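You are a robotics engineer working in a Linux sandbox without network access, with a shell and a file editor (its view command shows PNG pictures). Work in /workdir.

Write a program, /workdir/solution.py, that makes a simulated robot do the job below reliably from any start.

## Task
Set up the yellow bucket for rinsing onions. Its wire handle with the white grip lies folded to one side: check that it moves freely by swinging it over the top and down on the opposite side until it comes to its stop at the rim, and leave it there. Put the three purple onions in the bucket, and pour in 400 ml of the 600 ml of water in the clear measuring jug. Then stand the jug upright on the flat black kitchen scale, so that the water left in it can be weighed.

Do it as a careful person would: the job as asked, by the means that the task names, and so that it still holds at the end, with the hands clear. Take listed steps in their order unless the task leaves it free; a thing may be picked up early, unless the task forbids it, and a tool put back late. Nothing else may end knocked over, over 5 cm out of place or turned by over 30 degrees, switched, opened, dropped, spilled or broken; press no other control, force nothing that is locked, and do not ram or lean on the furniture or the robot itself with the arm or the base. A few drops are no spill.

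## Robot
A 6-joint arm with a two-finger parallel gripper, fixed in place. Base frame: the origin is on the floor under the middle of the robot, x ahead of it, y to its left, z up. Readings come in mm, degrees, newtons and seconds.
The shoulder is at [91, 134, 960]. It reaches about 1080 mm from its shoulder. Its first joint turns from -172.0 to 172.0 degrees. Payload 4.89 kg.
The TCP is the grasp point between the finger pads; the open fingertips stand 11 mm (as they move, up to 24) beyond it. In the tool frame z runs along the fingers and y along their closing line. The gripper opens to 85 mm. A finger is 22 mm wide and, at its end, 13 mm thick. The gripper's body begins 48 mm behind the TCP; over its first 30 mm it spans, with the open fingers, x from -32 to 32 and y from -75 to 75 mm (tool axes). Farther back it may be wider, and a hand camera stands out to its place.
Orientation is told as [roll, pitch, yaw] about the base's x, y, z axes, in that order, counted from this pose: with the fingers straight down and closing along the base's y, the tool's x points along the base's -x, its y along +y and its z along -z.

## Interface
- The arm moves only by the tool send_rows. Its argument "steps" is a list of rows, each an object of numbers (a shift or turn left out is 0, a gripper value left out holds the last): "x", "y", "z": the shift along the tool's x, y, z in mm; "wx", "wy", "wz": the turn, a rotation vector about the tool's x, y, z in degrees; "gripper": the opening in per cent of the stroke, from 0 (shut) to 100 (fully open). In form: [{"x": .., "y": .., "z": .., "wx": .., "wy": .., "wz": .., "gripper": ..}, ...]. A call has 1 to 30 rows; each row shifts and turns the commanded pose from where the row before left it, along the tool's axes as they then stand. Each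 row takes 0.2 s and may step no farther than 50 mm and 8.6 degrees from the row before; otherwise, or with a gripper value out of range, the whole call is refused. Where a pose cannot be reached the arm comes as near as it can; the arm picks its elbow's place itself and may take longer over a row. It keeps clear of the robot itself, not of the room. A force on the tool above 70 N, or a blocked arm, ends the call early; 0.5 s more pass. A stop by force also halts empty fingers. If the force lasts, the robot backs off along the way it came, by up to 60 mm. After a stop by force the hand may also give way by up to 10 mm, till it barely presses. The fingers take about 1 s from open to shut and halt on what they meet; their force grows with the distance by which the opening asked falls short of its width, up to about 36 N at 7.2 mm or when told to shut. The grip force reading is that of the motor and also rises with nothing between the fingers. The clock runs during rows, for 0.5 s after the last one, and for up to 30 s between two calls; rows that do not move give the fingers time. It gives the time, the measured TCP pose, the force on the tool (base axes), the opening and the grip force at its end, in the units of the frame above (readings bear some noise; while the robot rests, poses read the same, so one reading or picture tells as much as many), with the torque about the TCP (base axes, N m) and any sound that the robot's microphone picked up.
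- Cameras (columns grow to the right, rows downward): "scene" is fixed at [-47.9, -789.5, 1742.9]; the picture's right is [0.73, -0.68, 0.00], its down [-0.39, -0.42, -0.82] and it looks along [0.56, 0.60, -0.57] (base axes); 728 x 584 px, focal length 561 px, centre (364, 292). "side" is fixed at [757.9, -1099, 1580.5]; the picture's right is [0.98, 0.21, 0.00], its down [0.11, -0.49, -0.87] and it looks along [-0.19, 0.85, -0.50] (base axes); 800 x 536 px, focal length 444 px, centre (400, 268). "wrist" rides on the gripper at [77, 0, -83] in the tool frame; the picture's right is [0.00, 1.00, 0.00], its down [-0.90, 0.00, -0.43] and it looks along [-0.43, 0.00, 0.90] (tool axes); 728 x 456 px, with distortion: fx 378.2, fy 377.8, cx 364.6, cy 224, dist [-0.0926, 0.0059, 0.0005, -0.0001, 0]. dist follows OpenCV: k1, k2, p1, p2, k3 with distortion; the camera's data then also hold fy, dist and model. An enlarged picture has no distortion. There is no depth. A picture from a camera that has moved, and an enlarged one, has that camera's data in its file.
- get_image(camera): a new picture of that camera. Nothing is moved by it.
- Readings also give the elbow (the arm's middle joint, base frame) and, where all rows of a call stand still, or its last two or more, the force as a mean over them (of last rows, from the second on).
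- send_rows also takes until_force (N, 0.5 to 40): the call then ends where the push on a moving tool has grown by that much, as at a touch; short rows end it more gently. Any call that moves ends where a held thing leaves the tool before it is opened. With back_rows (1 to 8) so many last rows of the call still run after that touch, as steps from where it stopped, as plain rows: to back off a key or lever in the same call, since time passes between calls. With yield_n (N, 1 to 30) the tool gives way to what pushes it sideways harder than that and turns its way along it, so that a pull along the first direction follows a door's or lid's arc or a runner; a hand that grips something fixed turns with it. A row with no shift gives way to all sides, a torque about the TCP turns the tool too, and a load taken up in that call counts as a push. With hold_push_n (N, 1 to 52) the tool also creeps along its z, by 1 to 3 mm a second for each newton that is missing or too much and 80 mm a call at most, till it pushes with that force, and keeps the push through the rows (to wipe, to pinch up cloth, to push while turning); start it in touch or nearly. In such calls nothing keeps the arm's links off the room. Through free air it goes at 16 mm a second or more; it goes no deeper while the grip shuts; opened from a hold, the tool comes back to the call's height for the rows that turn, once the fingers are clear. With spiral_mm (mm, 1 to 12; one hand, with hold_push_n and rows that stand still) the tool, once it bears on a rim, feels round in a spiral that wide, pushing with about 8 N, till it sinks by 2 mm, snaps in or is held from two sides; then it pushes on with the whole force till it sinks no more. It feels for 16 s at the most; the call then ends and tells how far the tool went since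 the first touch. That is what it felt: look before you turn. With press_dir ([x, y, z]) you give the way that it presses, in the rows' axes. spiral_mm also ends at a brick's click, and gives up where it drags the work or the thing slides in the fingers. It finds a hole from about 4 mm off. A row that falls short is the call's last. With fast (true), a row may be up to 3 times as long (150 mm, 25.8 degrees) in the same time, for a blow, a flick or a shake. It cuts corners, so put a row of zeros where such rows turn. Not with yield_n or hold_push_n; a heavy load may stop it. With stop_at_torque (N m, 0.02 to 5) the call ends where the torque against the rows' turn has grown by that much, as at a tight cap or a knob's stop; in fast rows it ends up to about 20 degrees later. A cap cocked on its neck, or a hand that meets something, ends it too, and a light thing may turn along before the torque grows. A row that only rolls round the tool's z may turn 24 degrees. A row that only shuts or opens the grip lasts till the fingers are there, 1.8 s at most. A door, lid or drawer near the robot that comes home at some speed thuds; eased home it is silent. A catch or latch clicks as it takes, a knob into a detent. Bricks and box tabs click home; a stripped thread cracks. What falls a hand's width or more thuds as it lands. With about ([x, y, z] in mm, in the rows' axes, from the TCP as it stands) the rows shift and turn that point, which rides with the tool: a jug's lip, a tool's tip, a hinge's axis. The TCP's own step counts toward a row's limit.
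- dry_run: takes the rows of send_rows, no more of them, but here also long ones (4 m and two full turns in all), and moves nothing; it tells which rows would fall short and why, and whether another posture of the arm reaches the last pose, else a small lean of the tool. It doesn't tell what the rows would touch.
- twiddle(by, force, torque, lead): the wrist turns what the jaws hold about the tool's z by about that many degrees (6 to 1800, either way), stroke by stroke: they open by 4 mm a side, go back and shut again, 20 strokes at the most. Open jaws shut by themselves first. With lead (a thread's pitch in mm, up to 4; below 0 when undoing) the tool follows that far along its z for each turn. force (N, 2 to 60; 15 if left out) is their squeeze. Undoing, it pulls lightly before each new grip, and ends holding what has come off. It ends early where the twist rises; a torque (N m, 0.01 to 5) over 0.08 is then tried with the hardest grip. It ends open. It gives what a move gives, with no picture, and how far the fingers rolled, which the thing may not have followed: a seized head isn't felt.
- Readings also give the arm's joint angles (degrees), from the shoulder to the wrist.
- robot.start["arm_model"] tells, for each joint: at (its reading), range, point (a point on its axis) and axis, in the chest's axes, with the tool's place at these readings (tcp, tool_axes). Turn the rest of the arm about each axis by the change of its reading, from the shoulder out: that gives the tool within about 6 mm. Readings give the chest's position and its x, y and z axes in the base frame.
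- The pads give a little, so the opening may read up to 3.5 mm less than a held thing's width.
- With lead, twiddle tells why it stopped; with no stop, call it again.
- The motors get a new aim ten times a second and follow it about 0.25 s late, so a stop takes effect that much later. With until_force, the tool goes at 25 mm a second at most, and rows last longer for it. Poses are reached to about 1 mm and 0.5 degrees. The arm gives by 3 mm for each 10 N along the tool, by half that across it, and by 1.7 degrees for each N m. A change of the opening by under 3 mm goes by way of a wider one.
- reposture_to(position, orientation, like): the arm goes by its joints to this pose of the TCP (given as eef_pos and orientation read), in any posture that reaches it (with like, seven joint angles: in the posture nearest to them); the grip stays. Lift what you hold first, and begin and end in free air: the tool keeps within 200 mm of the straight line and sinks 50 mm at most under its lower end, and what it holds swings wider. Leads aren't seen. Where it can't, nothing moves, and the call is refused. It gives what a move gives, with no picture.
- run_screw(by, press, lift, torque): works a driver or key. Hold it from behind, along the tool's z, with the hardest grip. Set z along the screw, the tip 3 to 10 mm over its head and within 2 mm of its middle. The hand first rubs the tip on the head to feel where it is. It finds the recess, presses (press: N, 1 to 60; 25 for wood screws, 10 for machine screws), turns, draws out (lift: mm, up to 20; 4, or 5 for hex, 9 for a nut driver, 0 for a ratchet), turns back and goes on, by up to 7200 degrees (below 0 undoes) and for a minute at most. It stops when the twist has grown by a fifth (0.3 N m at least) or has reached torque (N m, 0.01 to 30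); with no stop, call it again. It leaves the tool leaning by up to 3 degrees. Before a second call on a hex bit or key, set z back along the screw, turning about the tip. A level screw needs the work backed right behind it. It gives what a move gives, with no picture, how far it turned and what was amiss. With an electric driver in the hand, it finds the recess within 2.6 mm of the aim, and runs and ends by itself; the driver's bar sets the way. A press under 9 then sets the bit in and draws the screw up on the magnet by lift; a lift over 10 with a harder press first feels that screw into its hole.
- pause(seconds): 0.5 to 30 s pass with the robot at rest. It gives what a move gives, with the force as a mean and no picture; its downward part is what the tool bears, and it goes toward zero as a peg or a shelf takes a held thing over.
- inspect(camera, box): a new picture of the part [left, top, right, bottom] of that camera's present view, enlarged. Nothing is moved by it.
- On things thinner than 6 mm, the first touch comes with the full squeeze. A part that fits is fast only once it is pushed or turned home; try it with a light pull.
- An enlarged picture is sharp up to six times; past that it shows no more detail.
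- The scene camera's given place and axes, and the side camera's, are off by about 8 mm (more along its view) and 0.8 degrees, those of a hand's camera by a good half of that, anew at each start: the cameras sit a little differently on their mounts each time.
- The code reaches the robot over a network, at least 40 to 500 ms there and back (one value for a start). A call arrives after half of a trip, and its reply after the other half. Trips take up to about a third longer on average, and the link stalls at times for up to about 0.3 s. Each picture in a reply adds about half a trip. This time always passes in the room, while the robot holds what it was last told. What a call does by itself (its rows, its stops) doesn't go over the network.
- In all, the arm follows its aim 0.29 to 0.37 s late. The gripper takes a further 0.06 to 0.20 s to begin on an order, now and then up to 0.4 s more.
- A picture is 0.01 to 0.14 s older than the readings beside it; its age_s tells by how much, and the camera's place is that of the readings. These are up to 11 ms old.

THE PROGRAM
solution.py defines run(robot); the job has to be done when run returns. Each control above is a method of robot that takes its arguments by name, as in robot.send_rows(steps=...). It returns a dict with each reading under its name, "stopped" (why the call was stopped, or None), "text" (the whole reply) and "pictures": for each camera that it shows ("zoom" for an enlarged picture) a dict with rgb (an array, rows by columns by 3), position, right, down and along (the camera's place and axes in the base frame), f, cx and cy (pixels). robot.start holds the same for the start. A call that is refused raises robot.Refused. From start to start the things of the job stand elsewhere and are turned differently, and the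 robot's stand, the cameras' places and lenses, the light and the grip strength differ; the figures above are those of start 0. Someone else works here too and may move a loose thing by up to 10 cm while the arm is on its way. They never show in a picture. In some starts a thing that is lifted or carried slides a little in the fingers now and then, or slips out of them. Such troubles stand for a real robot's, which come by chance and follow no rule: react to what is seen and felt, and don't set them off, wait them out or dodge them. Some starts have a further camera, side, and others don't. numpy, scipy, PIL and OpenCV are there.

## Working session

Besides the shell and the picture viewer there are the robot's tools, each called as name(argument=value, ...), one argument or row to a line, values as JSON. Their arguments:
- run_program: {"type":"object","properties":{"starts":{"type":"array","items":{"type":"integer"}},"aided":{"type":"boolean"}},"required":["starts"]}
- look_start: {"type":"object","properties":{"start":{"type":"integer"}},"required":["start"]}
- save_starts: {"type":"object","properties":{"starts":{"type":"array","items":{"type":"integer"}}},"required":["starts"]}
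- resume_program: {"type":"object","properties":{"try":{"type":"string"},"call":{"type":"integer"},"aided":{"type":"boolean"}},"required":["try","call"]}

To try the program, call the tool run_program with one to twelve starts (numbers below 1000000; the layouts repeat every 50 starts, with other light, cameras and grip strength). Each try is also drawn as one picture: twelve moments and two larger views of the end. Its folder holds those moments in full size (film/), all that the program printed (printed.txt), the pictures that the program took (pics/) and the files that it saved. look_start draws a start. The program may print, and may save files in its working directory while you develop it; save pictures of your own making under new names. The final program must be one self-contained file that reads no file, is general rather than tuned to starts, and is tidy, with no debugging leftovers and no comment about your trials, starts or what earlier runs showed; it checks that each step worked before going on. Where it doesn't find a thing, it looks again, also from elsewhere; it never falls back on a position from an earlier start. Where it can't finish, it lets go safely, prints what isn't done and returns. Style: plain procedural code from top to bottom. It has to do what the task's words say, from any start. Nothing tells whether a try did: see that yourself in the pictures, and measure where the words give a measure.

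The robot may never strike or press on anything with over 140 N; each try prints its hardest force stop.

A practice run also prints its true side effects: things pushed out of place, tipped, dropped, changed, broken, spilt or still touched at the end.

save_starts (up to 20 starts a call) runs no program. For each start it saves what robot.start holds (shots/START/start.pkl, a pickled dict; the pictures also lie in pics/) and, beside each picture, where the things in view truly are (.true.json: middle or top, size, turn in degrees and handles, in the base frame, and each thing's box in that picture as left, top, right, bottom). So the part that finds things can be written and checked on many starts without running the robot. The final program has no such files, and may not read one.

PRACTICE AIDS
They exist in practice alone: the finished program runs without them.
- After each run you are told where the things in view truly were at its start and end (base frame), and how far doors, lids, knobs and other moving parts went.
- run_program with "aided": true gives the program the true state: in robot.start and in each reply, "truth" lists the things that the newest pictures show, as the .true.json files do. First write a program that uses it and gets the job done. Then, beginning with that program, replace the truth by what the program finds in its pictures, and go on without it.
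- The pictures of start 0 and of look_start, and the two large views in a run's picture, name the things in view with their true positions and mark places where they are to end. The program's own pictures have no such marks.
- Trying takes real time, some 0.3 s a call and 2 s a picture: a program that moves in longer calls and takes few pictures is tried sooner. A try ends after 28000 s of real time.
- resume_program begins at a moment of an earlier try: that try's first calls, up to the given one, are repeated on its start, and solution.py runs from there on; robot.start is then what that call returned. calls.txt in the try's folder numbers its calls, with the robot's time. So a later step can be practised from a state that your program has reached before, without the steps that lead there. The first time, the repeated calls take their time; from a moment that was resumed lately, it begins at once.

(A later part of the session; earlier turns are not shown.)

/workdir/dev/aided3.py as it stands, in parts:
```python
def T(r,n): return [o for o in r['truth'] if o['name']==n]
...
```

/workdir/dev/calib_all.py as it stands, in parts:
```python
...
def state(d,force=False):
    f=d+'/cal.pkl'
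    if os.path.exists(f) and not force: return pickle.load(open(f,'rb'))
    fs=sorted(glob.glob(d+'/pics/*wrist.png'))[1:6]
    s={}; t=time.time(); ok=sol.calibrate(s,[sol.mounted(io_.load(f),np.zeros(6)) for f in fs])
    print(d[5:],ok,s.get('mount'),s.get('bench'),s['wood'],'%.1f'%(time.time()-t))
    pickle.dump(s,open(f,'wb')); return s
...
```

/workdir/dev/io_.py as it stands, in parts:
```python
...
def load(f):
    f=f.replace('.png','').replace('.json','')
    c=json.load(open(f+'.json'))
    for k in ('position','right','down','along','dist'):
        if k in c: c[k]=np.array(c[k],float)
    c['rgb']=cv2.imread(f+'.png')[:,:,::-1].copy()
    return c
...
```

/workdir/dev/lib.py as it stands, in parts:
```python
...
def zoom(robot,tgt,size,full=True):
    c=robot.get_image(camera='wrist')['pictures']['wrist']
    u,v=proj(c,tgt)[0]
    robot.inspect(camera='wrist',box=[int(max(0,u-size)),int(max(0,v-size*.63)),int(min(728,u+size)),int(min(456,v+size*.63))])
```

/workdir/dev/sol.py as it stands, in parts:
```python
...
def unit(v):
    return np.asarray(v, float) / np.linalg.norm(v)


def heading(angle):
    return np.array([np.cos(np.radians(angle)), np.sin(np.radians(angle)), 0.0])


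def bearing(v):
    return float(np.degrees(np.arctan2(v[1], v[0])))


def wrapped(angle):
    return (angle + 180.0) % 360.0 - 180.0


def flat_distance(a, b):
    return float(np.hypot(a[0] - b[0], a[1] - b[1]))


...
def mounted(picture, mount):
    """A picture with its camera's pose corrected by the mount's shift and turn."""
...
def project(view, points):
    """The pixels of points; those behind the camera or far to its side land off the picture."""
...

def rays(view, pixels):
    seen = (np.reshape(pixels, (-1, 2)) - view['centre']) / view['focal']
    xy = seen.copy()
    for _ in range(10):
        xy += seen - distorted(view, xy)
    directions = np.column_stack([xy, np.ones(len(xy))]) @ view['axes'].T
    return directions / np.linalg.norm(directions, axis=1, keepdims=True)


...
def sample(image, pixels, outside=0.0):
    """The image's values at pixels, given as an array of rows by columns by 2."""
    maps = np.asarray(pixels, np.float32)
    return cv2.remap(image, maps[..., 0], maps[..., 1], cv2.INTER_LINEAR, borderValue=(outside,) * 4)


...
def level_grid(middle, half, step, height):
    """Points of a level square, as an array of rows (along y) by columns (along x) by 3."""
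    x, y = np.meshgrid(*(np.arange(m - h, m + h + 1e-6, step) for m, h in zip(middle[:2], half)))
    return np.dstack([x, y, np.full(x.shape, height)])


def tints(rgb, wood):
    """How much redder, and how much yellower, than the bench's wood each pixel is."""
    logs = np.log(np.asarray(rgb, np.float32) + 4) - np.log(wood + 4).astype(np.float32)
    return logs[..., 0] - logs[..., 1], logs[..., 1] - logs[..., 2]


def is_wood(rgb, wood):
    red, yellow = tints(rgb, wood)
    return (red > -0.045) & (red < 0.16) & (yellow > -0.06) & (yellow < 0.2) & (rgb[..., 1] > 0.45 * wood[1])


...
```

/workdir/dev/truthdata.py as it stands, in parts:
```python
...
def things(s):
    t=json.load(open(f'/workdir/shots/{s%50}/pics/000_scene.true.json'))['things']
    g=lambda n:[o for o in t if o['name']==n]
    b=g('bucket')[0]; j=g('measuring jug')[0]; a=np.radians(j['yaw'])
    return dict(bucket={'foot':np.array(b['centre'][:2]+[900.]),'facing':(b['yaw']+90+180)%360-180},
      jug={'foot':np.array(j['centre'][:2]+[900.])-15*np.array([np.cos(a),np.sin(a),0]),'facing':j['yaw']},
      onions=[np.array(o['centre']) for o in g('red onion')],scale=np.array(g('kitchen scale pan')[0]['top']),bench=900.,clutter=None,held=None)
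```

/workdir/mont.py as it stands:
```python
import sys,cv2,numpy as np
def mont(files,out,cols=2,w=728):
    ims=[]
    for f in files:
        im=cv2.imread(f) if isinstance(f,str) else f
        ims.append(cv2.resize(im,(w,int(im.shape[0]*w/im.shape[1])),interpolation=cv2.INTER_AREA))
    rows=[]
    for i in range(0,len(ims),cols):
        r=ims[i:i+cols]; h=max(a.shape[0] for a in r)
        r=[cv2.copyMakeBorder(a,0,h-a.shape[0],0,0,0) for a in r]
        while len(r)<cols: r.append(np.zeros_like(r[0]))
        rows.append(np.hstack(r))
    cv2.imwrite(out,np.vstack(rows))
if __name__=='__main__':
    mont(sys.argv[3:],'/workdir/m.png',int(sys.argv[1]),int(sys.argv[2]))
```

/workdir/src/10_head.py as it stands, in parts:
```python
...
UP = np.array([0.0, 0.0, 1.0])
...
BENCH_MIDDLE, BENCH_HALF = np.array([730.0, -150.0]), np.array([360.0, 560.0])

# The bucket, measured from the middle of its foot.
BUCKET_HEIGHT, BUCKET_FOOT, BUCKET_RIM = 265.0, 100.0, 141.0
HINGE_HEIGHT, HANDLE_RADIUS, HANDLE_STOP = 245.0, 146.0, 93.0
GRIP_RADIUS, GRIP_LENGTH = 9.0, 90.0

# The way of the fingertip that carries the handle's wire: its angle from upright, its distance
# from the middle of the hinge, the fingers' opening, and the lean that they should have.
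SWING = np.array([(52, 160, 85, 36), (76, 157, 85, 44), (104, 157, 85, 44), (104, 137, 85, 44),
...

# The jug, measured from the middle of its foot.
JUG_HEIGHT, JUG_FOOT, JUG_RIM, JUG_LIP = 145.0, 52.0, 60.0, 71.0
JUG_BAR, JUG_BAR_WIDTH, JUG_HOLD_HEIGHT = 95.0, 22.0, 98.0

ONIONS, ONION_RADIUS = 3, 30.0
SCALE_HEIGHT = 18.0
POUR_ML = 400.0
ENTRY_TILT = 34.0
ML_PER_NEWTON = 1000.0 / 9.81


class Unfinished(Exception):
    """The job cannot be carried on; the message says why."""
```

View /workdir/m.png

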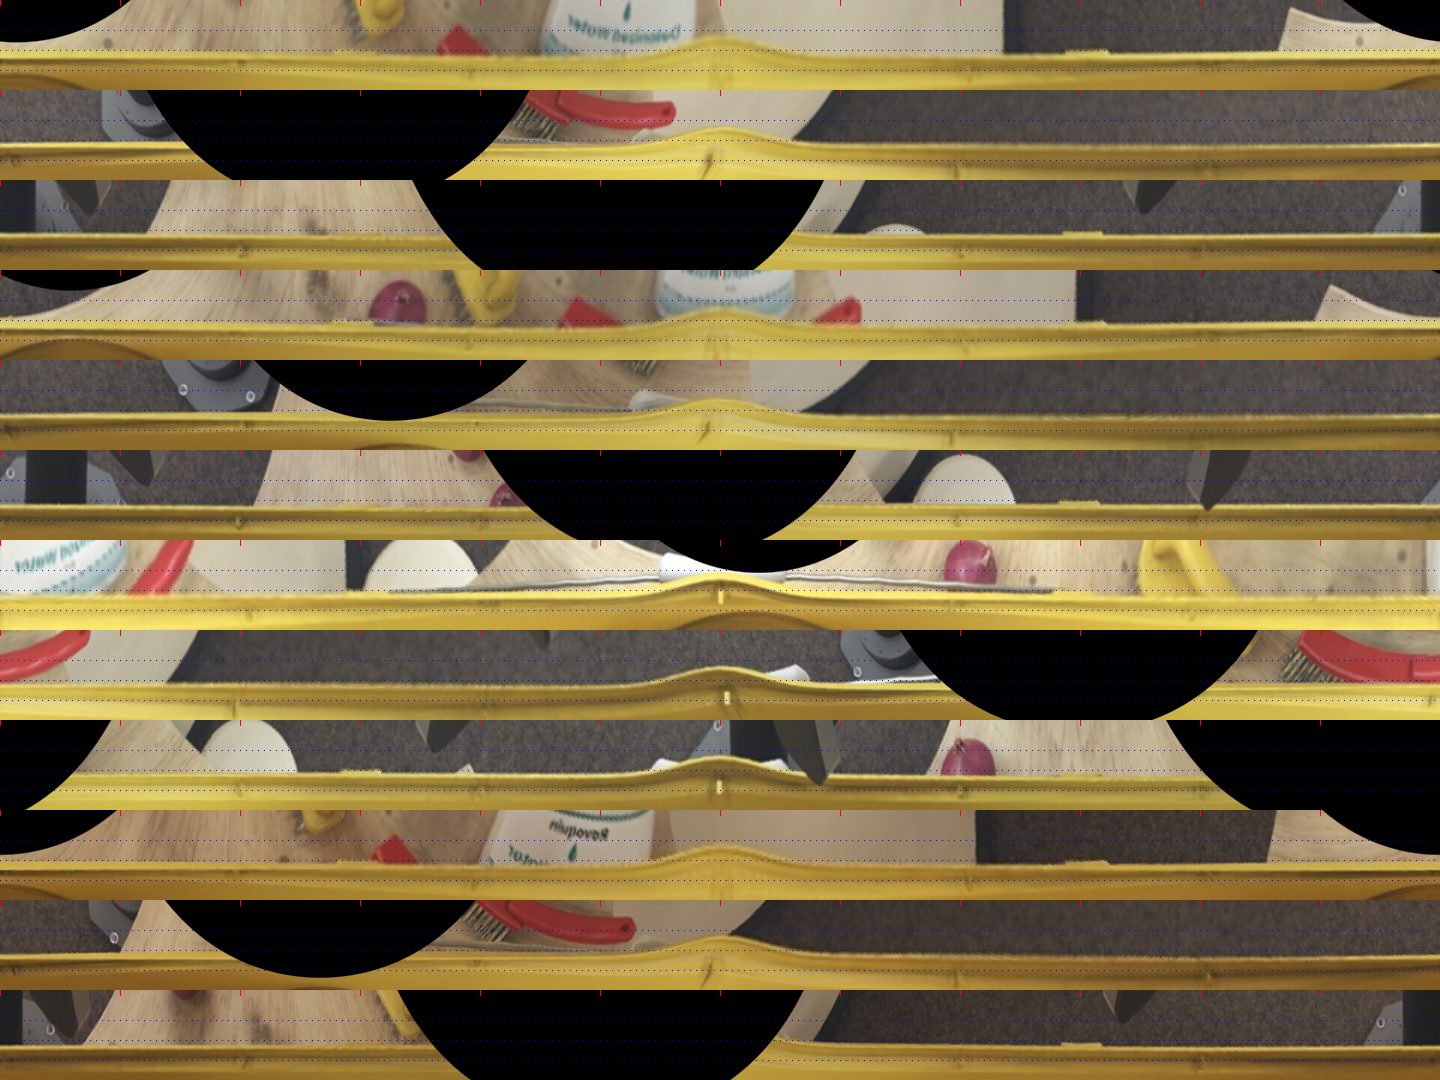

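```bash
cd /workdir; python3 mont.py 3 600 runs/013_start44/pics/*zoom.png runs/013_start12/pics/*zoom.png runs/013_start38/pics/*zoom.png runs/013_start46/pics/*zoom.png; python3 -c "
import cv2,glob;print(cv2.imread(glob.glob('/workdir/runs/013_start44/pics/*zoom.png')[0]).shape)"
```

```text
(453, 728, 3)
```

View /workdir/m.png

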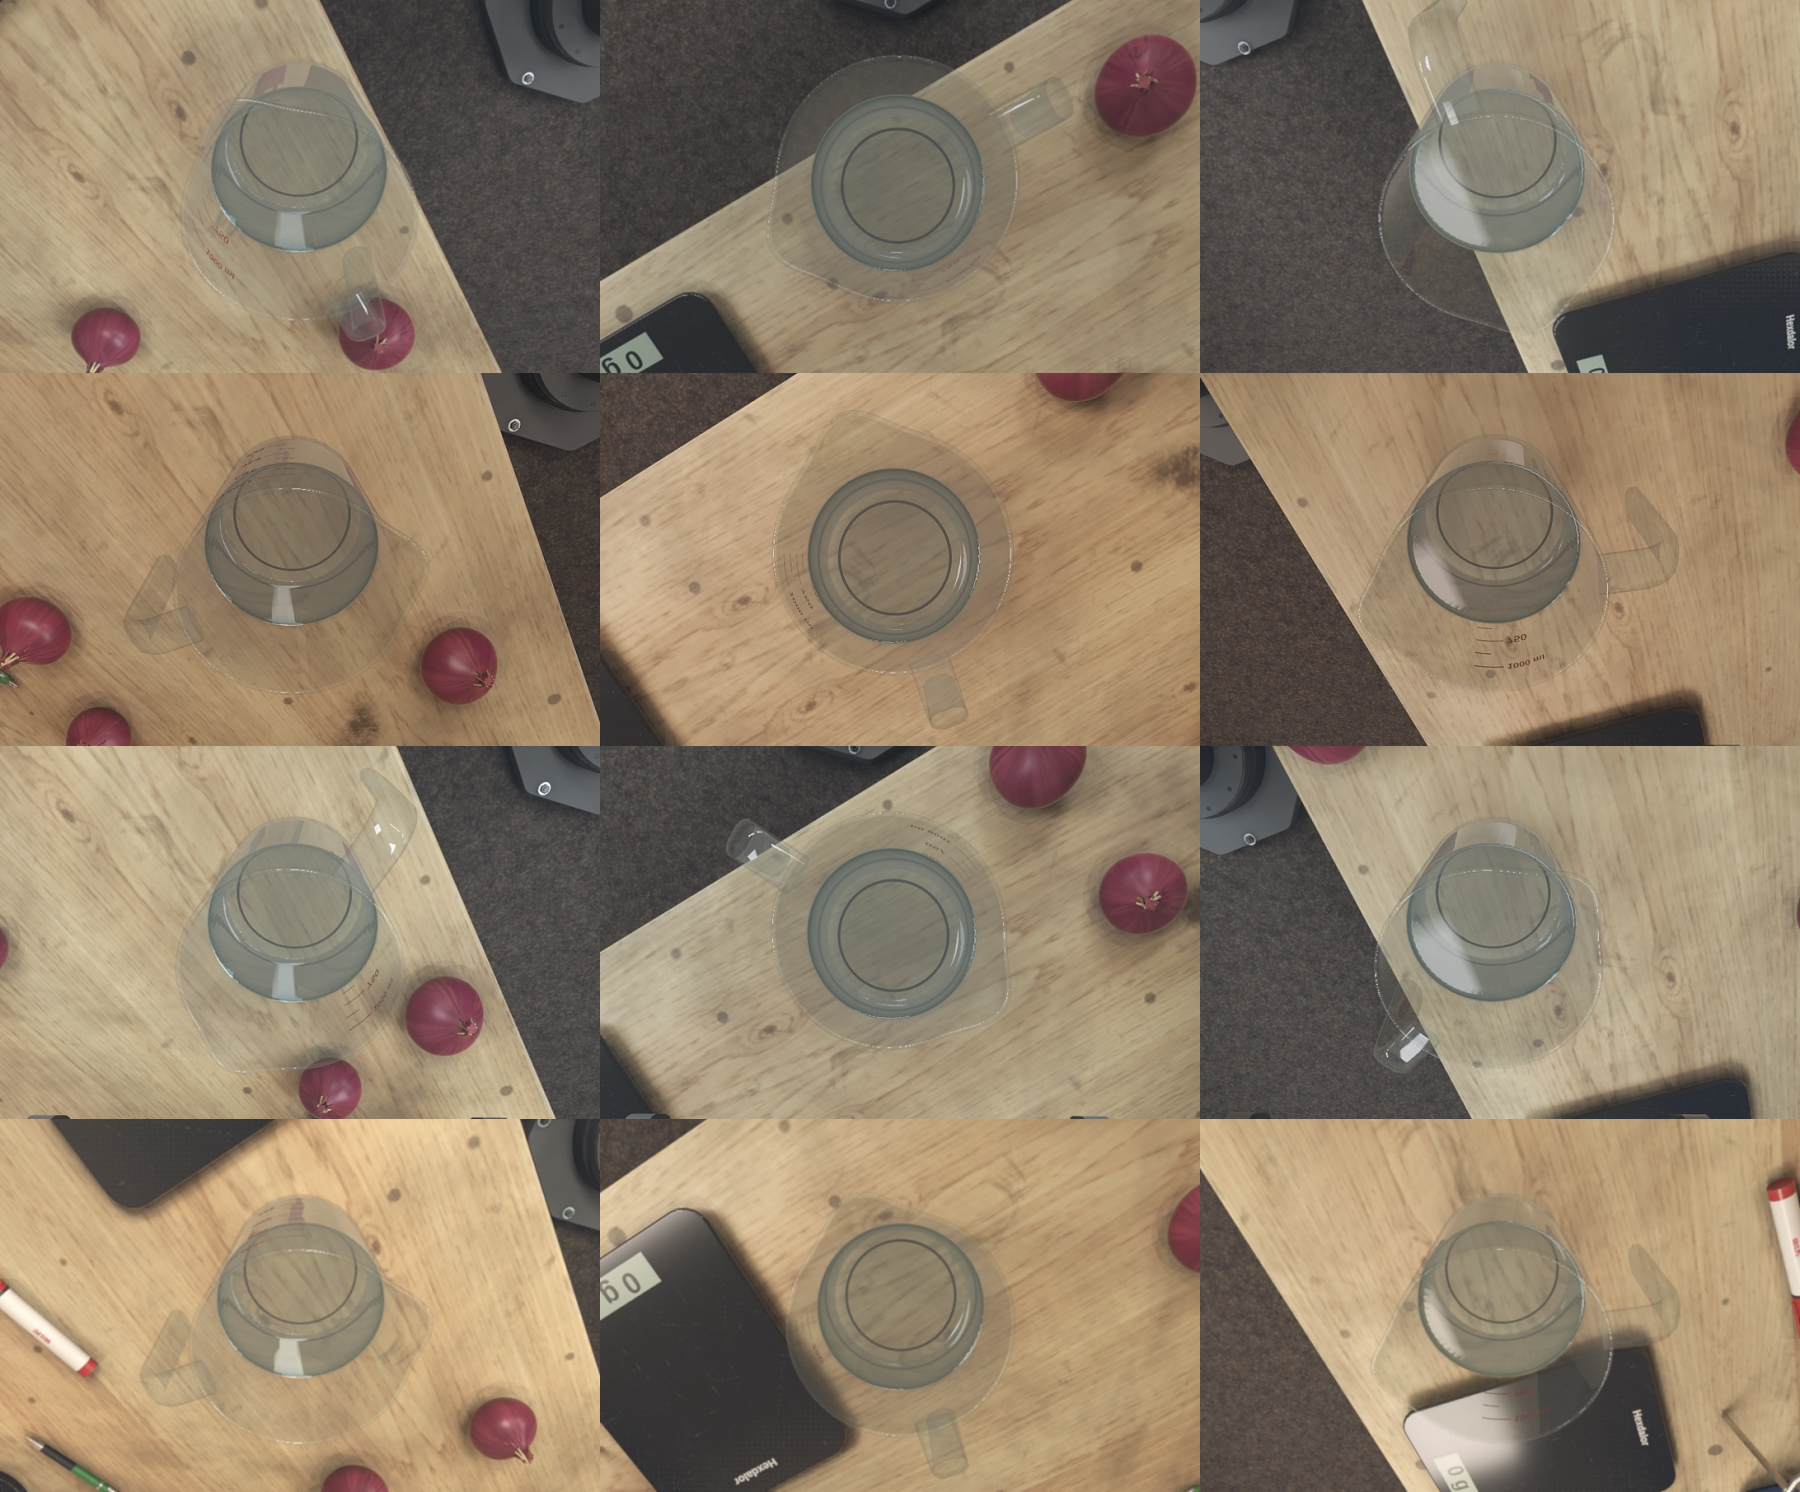

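```bash
cd /workdir; python3 - <<'E'
import sys; sys.path.insert(0,'/workdir/dev'); sys.path.insert(0,'/workdir')
import numpy as np,cv2,sol,io_,truthdata,glob,mont,calib_all
ims=[]
for st in (44,12,38,46):
    d=f'runs/013_start{st}'; s=calib_all.state(d); j=truthdata.things(st)['jug']
    for f in sorted(glob.glob(d+'/pics/*zoom.png')):
        v=sol.mounted(io_.load(f),s['mount'])
        red,yel=sol.tints(cv2.GaussianBlur(v['rgb'].astype(np.float32),(0,0),1.5),s['wood'])
        g=np.clip(140+(red+yel)*650,0,255).astype(np.uint8); im=cv2.cvtColor(g,cv2.COLOR_GRAY2BGR)
        o,t=sol.heading(j['facing']),sol.heading(j['facing']+90); F=j['foot']*[1,1,0]+s['bench']*sol.UP
        P=[F+r*o+k*t+z*sol.UP for r,z in((64,133),(80,133),(93,126),(95,100),(95,70),(95,35)) for k in(-11,11)]
        for u in sol.project(v,np.array(P)): cv2.circle(im,tuple(u.round().astype(int)),2,(0,0,255),-1)
        P=[F+r*sol.heading(a)+z*sol.UP for r,z in((45,3),(55,72),(60,145)) for a in range(0,360,20)]
        for u in sol.project(v,np.array(P)): cv2.circle(im,tuple(u.round().astype(int)),2,(0,200,0),-1)
        ims.append(im)
mont.mont(ims,'m.png',3,600)
E
```

```text
(no output)
```

View /workdir/m.png

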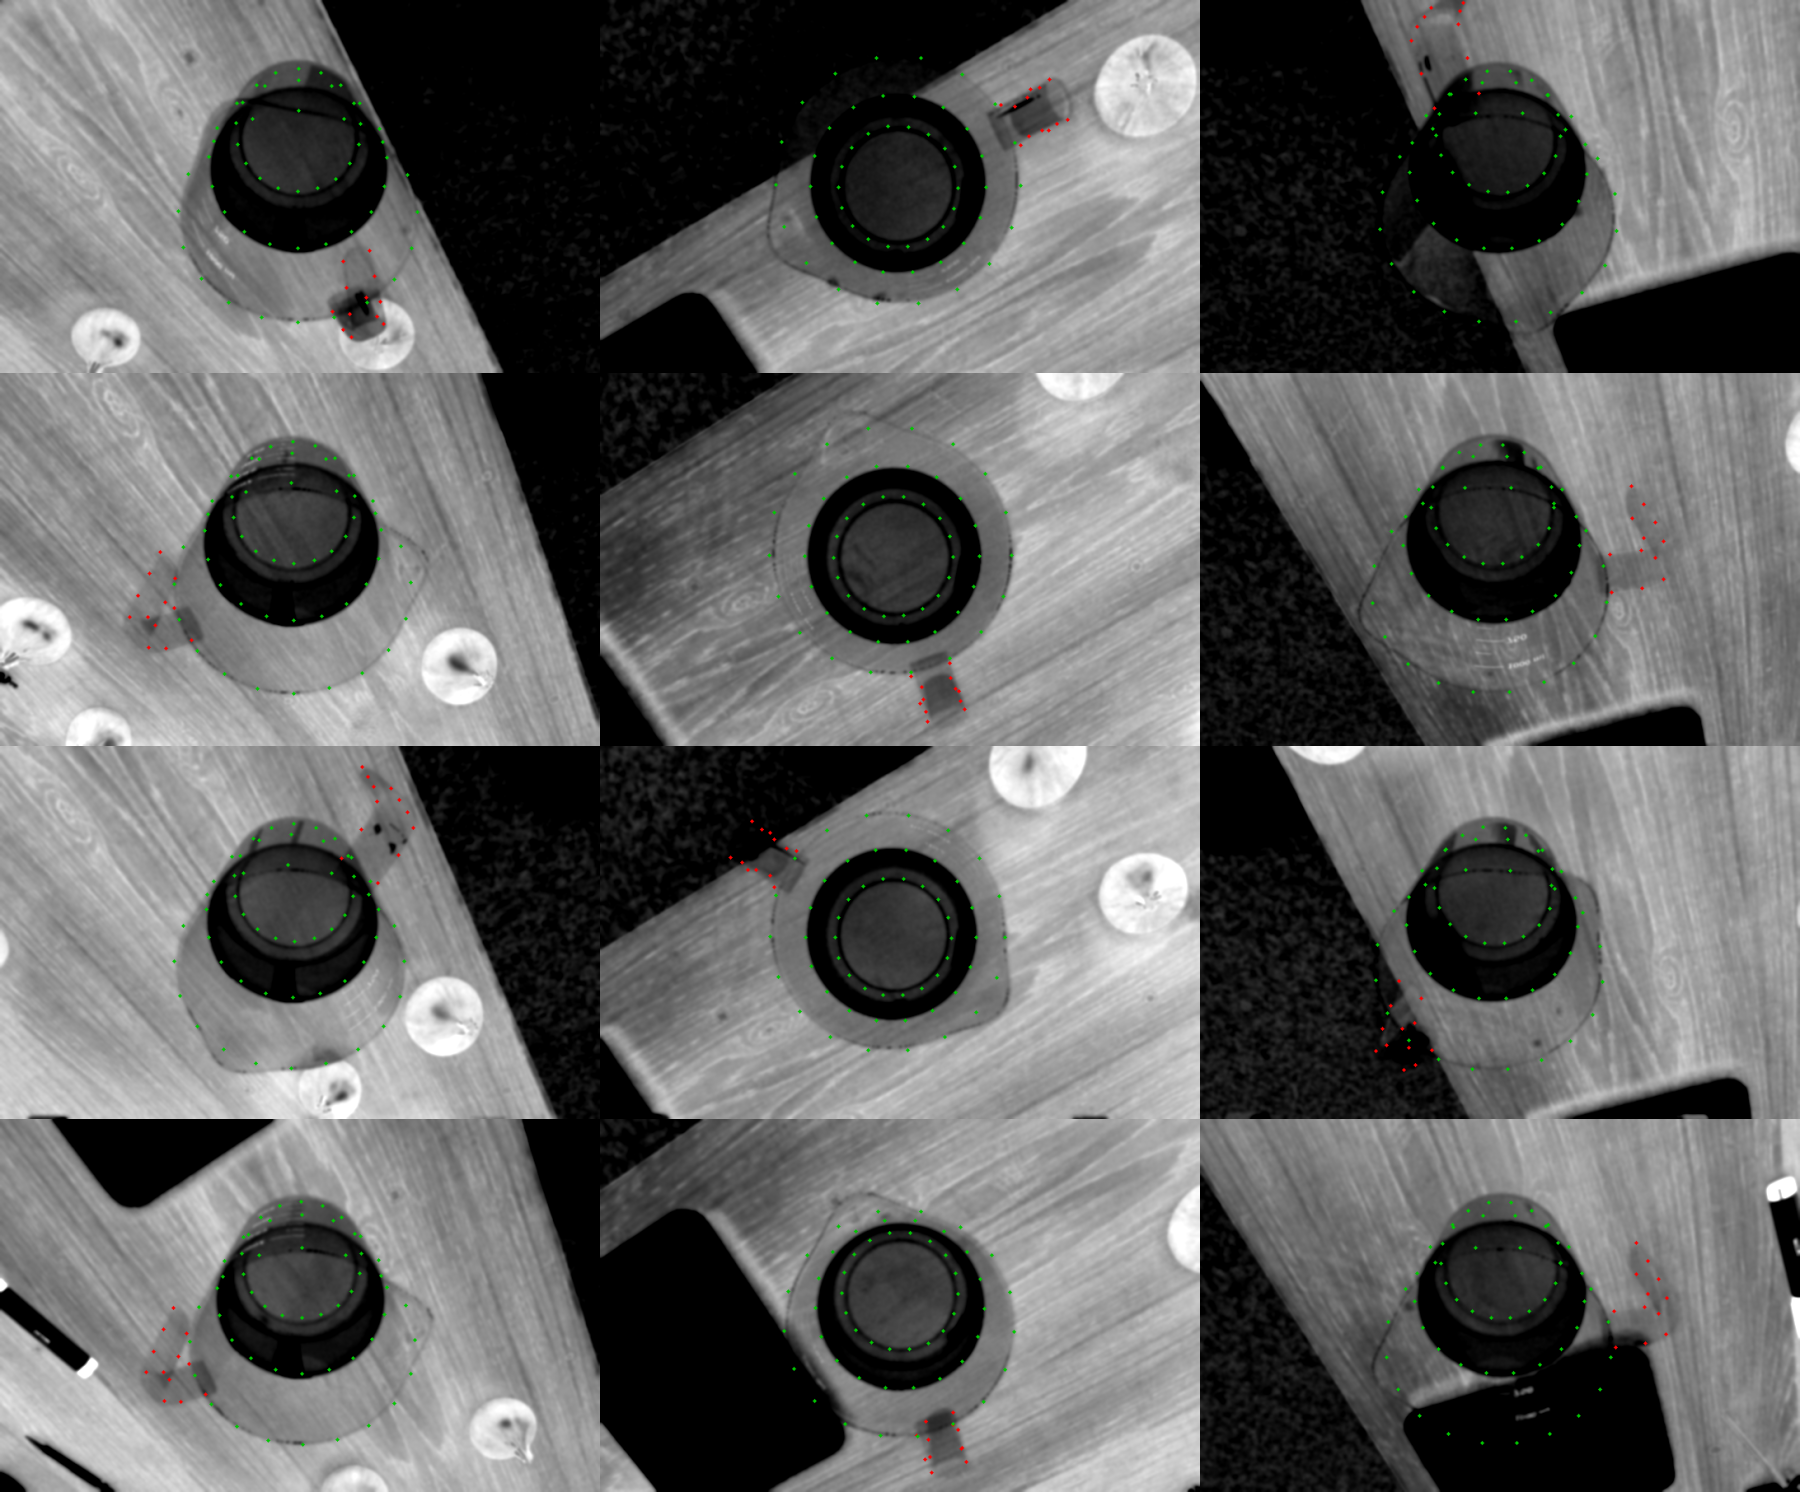

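```bash
cd /workdir; python3 - <<'E'
p='/workdir/src/10_head.py'; t=open(p).read()
a=t.index('# The bucket, measured'); b=t.index('# The way of the fingertip')
t=t[:a]+'''# The bucket, measured from the middle of its foot.
BUCKET_HEIGHT, BUCKET_FOOT, BUCKET_RIM = 266.0, 100.0, 138.0
BUCKET_OUTLINE = np.array([(3, 103), (60, 109), (120, 116), (180, 123), (248, 138), (264, 138)], float)
SPOUT_JUT, SPOUT_SPREAD = 8.0, 14.0
HINGE_HEIGHT, GRIP_PLACE, GRIP_RADIUS = 246.0, np.array([146.0, 239.0]), 9.0

'''+t[b:]
a=t.index('# The jug, measured'); b=t.index('class Unfinished')
t=t[:a]+'''# The jug, measured from the middle of its foot.
JUG_HEIGHT, JUG_FOOT, JUG_RIM, JUG_LIP = 146.0, 52.0, 60.0, 71.0
JUG_RING, JUG_WATER_HEIGHT = 43.5, 72.0
JUG_BAR, JUG_BAR_WIDTH, JUG_HOLD_HEIGHT = 95.0, 22.0, 99.0

# The scale; its pan lies off its middle, away from the display.
SCALE_HALF, SCALE_HEIGHT, PAN_OFFSET = np.array([100.0, 80.0]), 19.0, 18.0

ONIONS, ONION_RADIUS = 3, 30.0
POUR_ML = 400.0
ENTRY_TILT = 34.0
ML_PER_NEWTON = 1000.0 / 9.81


'''+t[b:]
open(p,'w').write(t)
p='/workdir/src/30_camera.py'; t=open(p).read()
t=t.replace('''def rays(view''','''def in_sight(view, points):
    """Which points the picture shows, clear of its edges and of the open fingers."""
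    pixels = project(view, points)
    inside = np.all((pixels > 2) & (pixels < np.array(view['rgb'].shape[1::-1]) - 3), axis=-1)
    x, y = np.moveaxis((pixels - view['centre']) / view['focal'], -1, 0)
    return inside & ((y < 0.16) | (np.abs(x) < 0.3))


def rays(view''')
open(p,'w').write(t)
E
cat > src/40_things.py <<'E'


# ---------------------------------------------------------------- seeing the bucket

def outline_rays(s, views):
    """Origins and directions of the rays along the outlines of large yellow patches."""
    origins, directions = [np.zeros((0, 3))], [np.zeros((0, 3))]
    for view in views:
        rgb = cv2.GaussianBlur(view['rgb'].astype(np.float32), (0, 0), 0.8)
        red, yellow = tints(rgb, s['wood'])
        strong = rgb[..., 1] - rgb[..., 2] * s['wood'][1] / s['wood'][2] > 22
        mask = cv2.morphologyEx(((yellow > 0.26) & (red < 0.4) & strong).astype(np.uint8),
                                cv2.MORPH_OPEN, np.ones((3, 3)))
        for contour in cv2.findContours(mask, cv2.RETR_EXTERNAL, cv2.CHAIN_APPROX_NONE)[0]:
            pixels = contour[::3, 0].astype(float)
            pixels = pixels[np.all((pixels > 1) & (pixels < np.array(mask.shape[::-1]) - 2), axis=1)]
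            if cv2.contourArea(contour) > 5000:
                directions.append(rays(view, pixels))
                origins.append(np.tile(view['place'], (len(pixels), 1)))
    return np.vstack(origins), np.vstack(directions)


def outline_misses(s, outline, middle, spout=None):
    """By how much each ray passes outside a bucket that stands at a place."""
    origins, directions = outline
    heights, radii = BUCKET_OUTLINE.T
    lengths = (s['bench'] + heights[:, None] - origins[:, 2]) / np.minimum(directions[:, 2], -1e-3)
    x, y = (origins[:, i] + lengths * directions[:, i] - middle[i] for i in (0, 1))
    misses = np.hypot(x, y) - radii[:, None]
    if spout is not None:
        aside = wrapped(np.degrees(np.arctan2(y[-1], x[-1])) - spout)
        misses[-1] -= SPOUT_JUT * np.exp(-(aside / SPOUT_SPREAD) ** 2)
    return misses.min(axis=0) * np.abs(directions[:, 2])


def see_bucket(s, views, spout=None):
    """The bucket's foot and the bearing of its spout, if that is given or in sight; else None."""
    outline = outline_rays(s, views)
    if len(outline[0]) < 80:
        return None, None

    def fit(misses, spread):
        return np.sum(np.exp(-0.5 * (misses / spread) ** 2))

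    sparse = tuple(part[::len(part) // 80] for part in outline)
    places = level_grid(BENCH_MIDDLE, BENCH_HALF, 18.0, 0).reshape(-1, 3)[:, :2]
    middle = max(places, key=lambda place: fit(outline_misses(s, sparse, place), 9))
    for spread in (6, 1):
        middle = least_squares(lambda m: outline_misses(s, outline, m, spout), middle,
                               loss='cauchy', f_scale=spread).x
    plain = fit(outline_misses(s, outline, middle), 1.5)
    if plain < max(60, 0.3 * len(outline[0])):
        return None, None
    if spout is None:
        best = max(range(0, 360, 3), key=lambda angle: fit(outline_misses(s, outline, middle, angle), 1.5))
        if fit(outline_misses(s, outline, middle, best), 1.5) > plain + 8:
            *middle, spout = least_squares(lambda v: outline_misses(s, outline, v[:2], v[2]), [*middle, best],
                                           loss='cauchy', f_scale=1).x
    return np.append(middle, s['bench']), spout


def grip_middle(bucket, facing):
    return bucket['foot'] + GRIP_PLACE[0] * heading(facing) + GRIP_PLACE[1] * UP


def see_grip(s, view, facing):
    """Whether the white grip lies at the rim, on the side of the bucket with a given bearing."""
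    middle, hinge = grip_middle(s['bucket'], facing), heading(facing + 90)
    across = unit(np.cross(hinge, view['place'] - middle))
    across *= np.sign(across @ (heading(facing) - UP))
    along, out = np.meshgrid(np.arange(-36, 37, 3.0), np.arange(-8, 26, 1.0))
    points = middle + along[..., None] * hinge + out[..., None] * across
    rgb = sample(view['rgb'], project(view, points))
    red, yellow = tints(rgb, s['wood'])
    white = (np.abs(red + 0.06) < 0.08) & (yellow < -0.05) & (yellow > -0.3) & (rgb[..., 1] > 0.5 * s['wood'][1])
    shares = white.mean(axis=1)
    return max(shares[row - 3:row].min() - shares[row + 6:row + 10].mean() for row in range(10, 23)) > 0.45


# ---------------------------------------------------------------- seeing the onions

def see_onions(s, view, step=1.5):
    """The middles of the purple onions that lie at the height of the bench."""
    points = level_grid(BENCH_MIDDLE, BENCH_HALF, step, s['bench'] + ONION_RADIUS)
    red, yellow = tints(cv2.GaussianBlur(view['rgb'], (0, 0), 1.0), s['wood'])
    purple = ((red > 0.2) & (red < 1.05) & (yellow < -0.2 - 0.1 * red)).astype(np.float32)
    mask = (sample(purple, project(view, points)) > 0.5).astype(np.uint8)
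    contours = cv2.findContours(cv2.morphologyEx(mask, cv2.MORPH_CLOSE, np.ones((5, 5))),
                                cv2.RETR_CCOMP, cv2.CHAIN_APPROX_SIMPLE)[0]
    for contour in contours:
        if cv2.contourArea(contour) * step ** 2 < 200:
            cv2.drawContours(mask, [contour], 0, 1, cv2.FILLED)
    mask = cv2.morphologyEx(mask, cv2.MORPH_CLOSE, np.ones((5, 5)))
    depth, onions = cv2.distanceTransform(mask, cv2.DIST_L2, 5) * step, []
    while depth.max() > 0.65 * ONION_RADIUS:
        radius, peak = depth.max(), points[np.unravel_index(depth.argmax(), depth.shape)]
        away = np.linalg.norm(points - peak, axis=2)
        if radius < 1.25 * ONION_RADIUS:
            onions.append(points[(away < radius + 8) & (depth > radius / 2)].mean(axis=0))
        depth[away < (1.5 if radius < 1.25 * ONION_RADIUS else 2.5) * radius] = 0
    return onions


# ---------------------------------------------------------------- seeing the jug

def disc_kernel(inner, outer, step):
    offsets = np.arange(-np.ceil(outer / step), np.ceil(outer / step) + 1) * step
    away = np.hypot(*np.meshgrid(offsets, offsets))
    kernel = np.clip(np.minimum(away - inner, outer - away) / step + 0.5, 0, 1).astype(np.float32)
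    return kernel / kernel.sum()


def see_jug(s, views, middle=BENCH_MIDDLE, half=BENCH_HALF, step=1.5):
    """The foot of the jug, known by the dark ring in its bottom and the grey water above; or None."""
    floor = level_grid(middle, half, step, s['bench'] + 3)
    surface = floor + (JUG_WATER_HEIGHT - 3) * UP
    rings, seen = np.zeros(floor.shape[:2]), np.full(floor.shape[:2], 0.01)
    for view in views:
        shade = np.log(sample(view['rgb'], project(view, floor)).sum(axis=2, dtype=np.float32) + 10)
        lines = np.clip(cv2.GaussianBlur(shade, (0, 0), 3 / step) - shade, -0.06, 0.06)
        ring = cv2.filter2D(lines, -1, disc_kernel(JUG_RING - 1, JUG_RING + 1, step))
        rgb = sample(view['rgb'], project(view, surface))
        grey = (sum(tints(rgb, s['wood'])) < -0.05) & (rgb[..., 1] > 0.4 * s['wood'][1])
        water = cv2.filter2D(grey.astype(np.float32), -1, disc_kernel(-step, JUG_FOOT - 4, step))
        shown = in_sight(view, floor) & in_sight(view, surface)
        rings += shown * ring * water ** 2
        seen += shown
    scores = rings / np.sqrt(seen)
    return floor[np.unravel_index(scores.argmax(), scores.shape)] - 3 * UP if scores.max() > 0.018 else None


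def handle_scores(s, view, foot):
    """For each whole bearing, how much the view looks as if the jug's handle stuck out there.

    The clear plastic shows as a bar that is greyer than wood, and lighter than dark things.
    """
    rgb = cv2.GaussianBlur(view['rgb'].astype(np.float32), (0, 0), 1.5)
    outs, tangents = (np.array([heading(angle + turn) for angle in range(360)]) for turn in (0, 90))
    line = foot + np.arange(66, 99, 2)[:, None, None] * outs + (JUG_HEIGHT - 14) * UP
    strips = np.array([sample(rgb, project(view, line + aside * tangents)) for aside in (-16, -6, 0, 6, 16)])
    shown = in_sight(view, line - 16 * tangents) & in_sight(view, line + 16 * tangents)
    greyness, lightness = -sum(tints(strips, s['wood'])), np.log(strips[..., 1] + 4)
    dark = np.all(strips[[0, 4], ..., 1] < 0.55 * s['wood'][1], axis=0)
    marks = np.where(dark, lightness / 2.5, greyness)
    contrast = np.minimum(marks[1:3].mean(axis=0) - marks[0], marks[2:4].mean(axis=0) - marks[4])
    return np.mean(shown * np.clip(contrast, -0.02, 0.06), axis=0)


def best_bearing(scores):
    """The bearing at which the scores peak, or None if no peak stands out."""
    aside = wrapped(np.arange(360) - scores.argmax())
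    if scores.max() < max(0.015, 2 * scores[np.abs(aside) > 20].max()):
        return None
    weights = np.maximum(scores - scores.max() / 2, 0) * (np.abs(aside) < 12)
    return float(wrapped(scores.argmax() + np.average(aside, weights=weights)))


# ---------------------------------------------------------------- seeing the scale

def oblong_kernel(half, angle, step):
    offsets = np.arange(-np.ceil(155 / step), np.ceil(155 / step) + 1) * step
    x, y = np.meshgrid(offsets, offsets)
    along, across = (np.abs(x * way[0] + y * way[1]) for way in (heading(angle), heading(angle + 90)))
    return np.clip(np.minimum(half[0] - along, half[1] - across) / step + 0.5, 0, 1).astype(np.float32)


def see_scale(s, views, middle=BENCH_MIDDLE, half=BENCH_HALF + 150, step=4.0):
    """The middle of the scale's pan, or None. The scale is a black oblong with wood around it."""
    points = level_grid(middle, half, step, s['bench'] + SCALE_HEIGHT)
    wood, darkest = np.zeros(points.shape[:2], np.float32), np.full(points.shape[:2], np.inf)
    for view in views:
        rgb, shown = sample(cv2.blur(view['rgb'], (3, 3)), project(view, points)), in_sight(view, points)
        wood = np.maximum(wood, shown & (sum(tints(rgb, s['wood'])) > -0.08) & (rgb[..., 0] > 0.5 * s['wood'][0]))
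        darkest = np.where(shown, np.minimum(darkest, rgb.max(axis=2) / s['wood'].max()), darkest)
    black, best = ((darkest < 0.45) & (wood == 0)).astype(np.float32), (0.0, None, None)
    for angle in range(0, 180, 5):
        body = oblong_kernel(SCALE_HALF, angle, step)
        border = oblong_kernel(SCALE_HALF + 14, angle, step) - body
        scores = (cv2.filter2D(black - 3 * wood, -1, body / body.sum(), borderType=cv2.BORDER_CONSTANT)
                  + cv2.filter2D(wood - black, -1, border / border.sum(), borderType=cv2.BORDER_CONSTANT))
        if scores.max() > best[0]:
            best = (scores.max(), points[np.unravel_index(scores.argmax(), scores.shape)], heading(angle))
    score, centre, way = best
    if score < 0.9:
        return None
    along, across = (points - centre) @ way, (points - centre) @ np.cross(UP, way)
    lit = np.isfinite(darkest) & (darkest > 0.55) & (np.abs(across) < 45) & (np.abs(np.abs(along) - 72) < 16)
    return centre - PAN_OFFSET * np.sign(np.sum(np.sign(along[lit]))) * way


# ---------------------------------------------------------------- seeing what else stands there

def see_clutter(s, views, step=12.0):
    """Points that fill what else stands on the bench: the room through which no view shows wood."""
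    floor = level_grid(BENCH_MIDDLE, BENCH_HALF + [40, 150], step, s['bench'])
    points = floor + np.arange(4, 290, step)[:, None, None, None] * UP
    free, seen = np.zeros(points.shape[:3], bool), np.zeros(points.shape[:3], int)
    for view in views:
        wood = cv2.erode(is_wood(cv2.blur(view['rgb'], (5, 5)), s['wood']).astype(np.float32), np.ones((3, 3)))
        stack = points.reshape(-1, floor.shape[1], 3)
        free |= (sample(wood, project(view, stack)) > 0.5).reshape(free.shape)
        seen += in_sight(view, points)
    top = np.zeros(floor.shape[:2], np.uint8)
    cv2.fillConvexPoly(top, cv2.convexHull(cv2.findNonZero(free[0].astype(np.uint8))), 1)
    filled = np.logical_and.accumulate(~free & (seen > 0), axis=0) & (cv2.erode(top, np.ones((3, 3))) > 0)
    known = [(s['bucket']['foot'], BUCKET_RIM + 50), (s['jug']['foot'], JUG_BAR + 15)]
    for place, radius in known + [(onion, ONION_RADIUS + 14) for onion in s['onions']]:
        filled &= np.linalg.norm((floor - place)[..., :2], axis=2) > radius
    return cKDTree(points[filled]) if filled.any() else None
E
cat src/*.py > dev/sol.py; cat > dev/test_see.py <<'E'
import sys,time; sys.path.insert(0,'/workdir/dev'); sys.path.insert(0,'/workdir')
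import numpy as np,cv2,sol,io_,truthdata,glob,mont,calib_all
np.set_printoptions(precision=1,suppress=True,linewidth=200)
for d in sorted(sum([glob.glob(f'runs/{p}*') for p in sys.argv[1:]],[])):
    st=int(d.split('start')[1]); T=truthdata.things(st); s=calib_all.state(d)
    V=[sol.mounted(io_.load(f),s['mount']) for f in sorted(glob.glob(d+'/pics/*wrist.png'))[1:]]
    Z=[sol.mounted(io_.load(f),s['mount']) for f in sorted(glob.glob(d+'/pics/*zoom.png'))]
    t=time.time(); print('==',d)
    e=lambda a,b:None if a is None else (a-b)[:2]
    f,sp=sol.see_bucket(s,V[:5]); print('bucket',e(f,T['bucket']['foot']),sp and round(sol.wrapped(sp-T['bucket']['facing']),1),'%.1fs'%(time.time()-t),end=' | ')
    for v in V[5:9]:
        f,sp=sol.see_bucket(s,[v]); print(e(f,T['bucket']['foot']),sp and round(sol.wrapped(sp-T['bucket']['facing']),1),end=' | ')
    t=time.time(); print('\nonions',end=' ')
    for v in V[:5]: print([round(min(sol.flat_distance(o,k) for k in T['onions'])) for o in sol.see_onions(s,v)],end=' ')
    print('%.1fs'%(time.time()-t)); t=time.time()
    j=sol.see_jug(s,V[:5]); print('jug',e(j,T['jug']['foot']),'%.1fs'%(time.time()-t),end=' ')
    if len(Z)==3 and j is not None:
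        for z in Z:
            jj=sol.see_jug(s,[z],j,np.array([170,170]),0.75); sc=sol.handle_scores(s,z,j); b=sol.best_bearing(sc)
            print(e(jj,T['jug']['foot']),'%.3f'%sc.max(),b and round(sol.wrapped(b-T['jug']['facing']),1),end=' | ')
    t=time.time(); print('\nscale',e(sol.see_scale(s,V[:5]),T['scale']),'%.1fs'%(time.time()-t))
E
python3 dev/test_see.py 013 010
```

```text
== runs/010_start44
bucket [-0.3 -0.9] 2.7 0.4s | [-1.1 -0.7] 1.4 | [ 0.5 -1.2] 1.4 | [ 0.8 -0. ] None | [-1.   6.2] -3.1 | 
onions [2, 4, 4] [2, 4, 6] [3, 8] [1, 2, 4] [1, 4, 5] 0.7s
jug None 1.8s 
scale [-24.   2.] 0.7s
== runs/013_start0
bucket [-0.4  0.7] -1.7 0.3s | [-0.9  0.3] 0.1 | [ 0.2 -1. ] -0.1 | [0.6 0.5] None | [ 2.3 -1.3] 2.7 | 
onions [3, 4, 11] [3, 4] [5, 8] [3, 3, 7] [3, 4, 9] 0.7s
jug None 2.0s 
scale [-24.   4.] 1.4s
== runs/013_start12
bucket [ 0.4 -0.3] None 1.1s | [-0.5 -0.3] 1.1 | [ 1.2 -1.1] 2.0 | [1.7 0.3] None | [ 0.9 -0.4] 0.1 | 
onions [3, 2, 4] [0, 3, 6] [5, 3, 2] [0, 2, 8] [3, 2] 1.0s
jug [546.7 -93.4] 2.3s None 0.000 None | None 0.000 None | None 0.000 None | 
scale [-24.   6.] 0.8s
== runs/013_start38
bucket [-0.1  0.9] 0.7 0.3s | [-1.8 -0.3] 0.5 | [ 0.4 -0.1] 0.7 | [0.1 0.8] 0.8 | [0.6 1.4] 8.2 | 
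onions [3, 4] [2, 4, 7] [] [1, 1] [3, 8] 0.6s
jug None 2.2s 
scale [-24.   2.] 0.6s
== runs/013_start41
bucket [1.1 0.8] 0.1 0.3s | [-0.7 -0.7] 0.3 | [ 0.9 -1.3] 0.5 | [1.6 0. ] 0.5 | [1.1 0.7] None | 
onions [5, 3, 7] [2, 4] [2] [2, 1, 1] [5, 5, 5] 0.8s
jug None 1.9s 
scale [-24.   2.] 0.7s
== runs/013_start44
bucket [-0.4 -0.8] 2.6 0.3s | [-1.1 -0.6] 1.2 | [ 0.4 -0.7] 1.5 | [ 0.6 -0. ] None | [0.7 0.4] -3.5 | 
onions [2, 4, 4] [2, 4, 7] [3, 8] [1, 2, 3] [1, 4, 5] 0.6s
jug None 1.7s 
scale [-24.   2.] 0.7s
== runs/013_start46
bucket [0.1 0.3] None 0.3s | [-1.5 -0.4] 1.0 | [ 0.3 -1.1] 0.4 | [ 0.7 -0.6] None | None None | 
onions [1, 4, 4] [2, 5, 7] [3, 1] [1, 5] [1, 3] 0.7s
jug None 2.1s 
scale [-26.   6.] 0.9s
```

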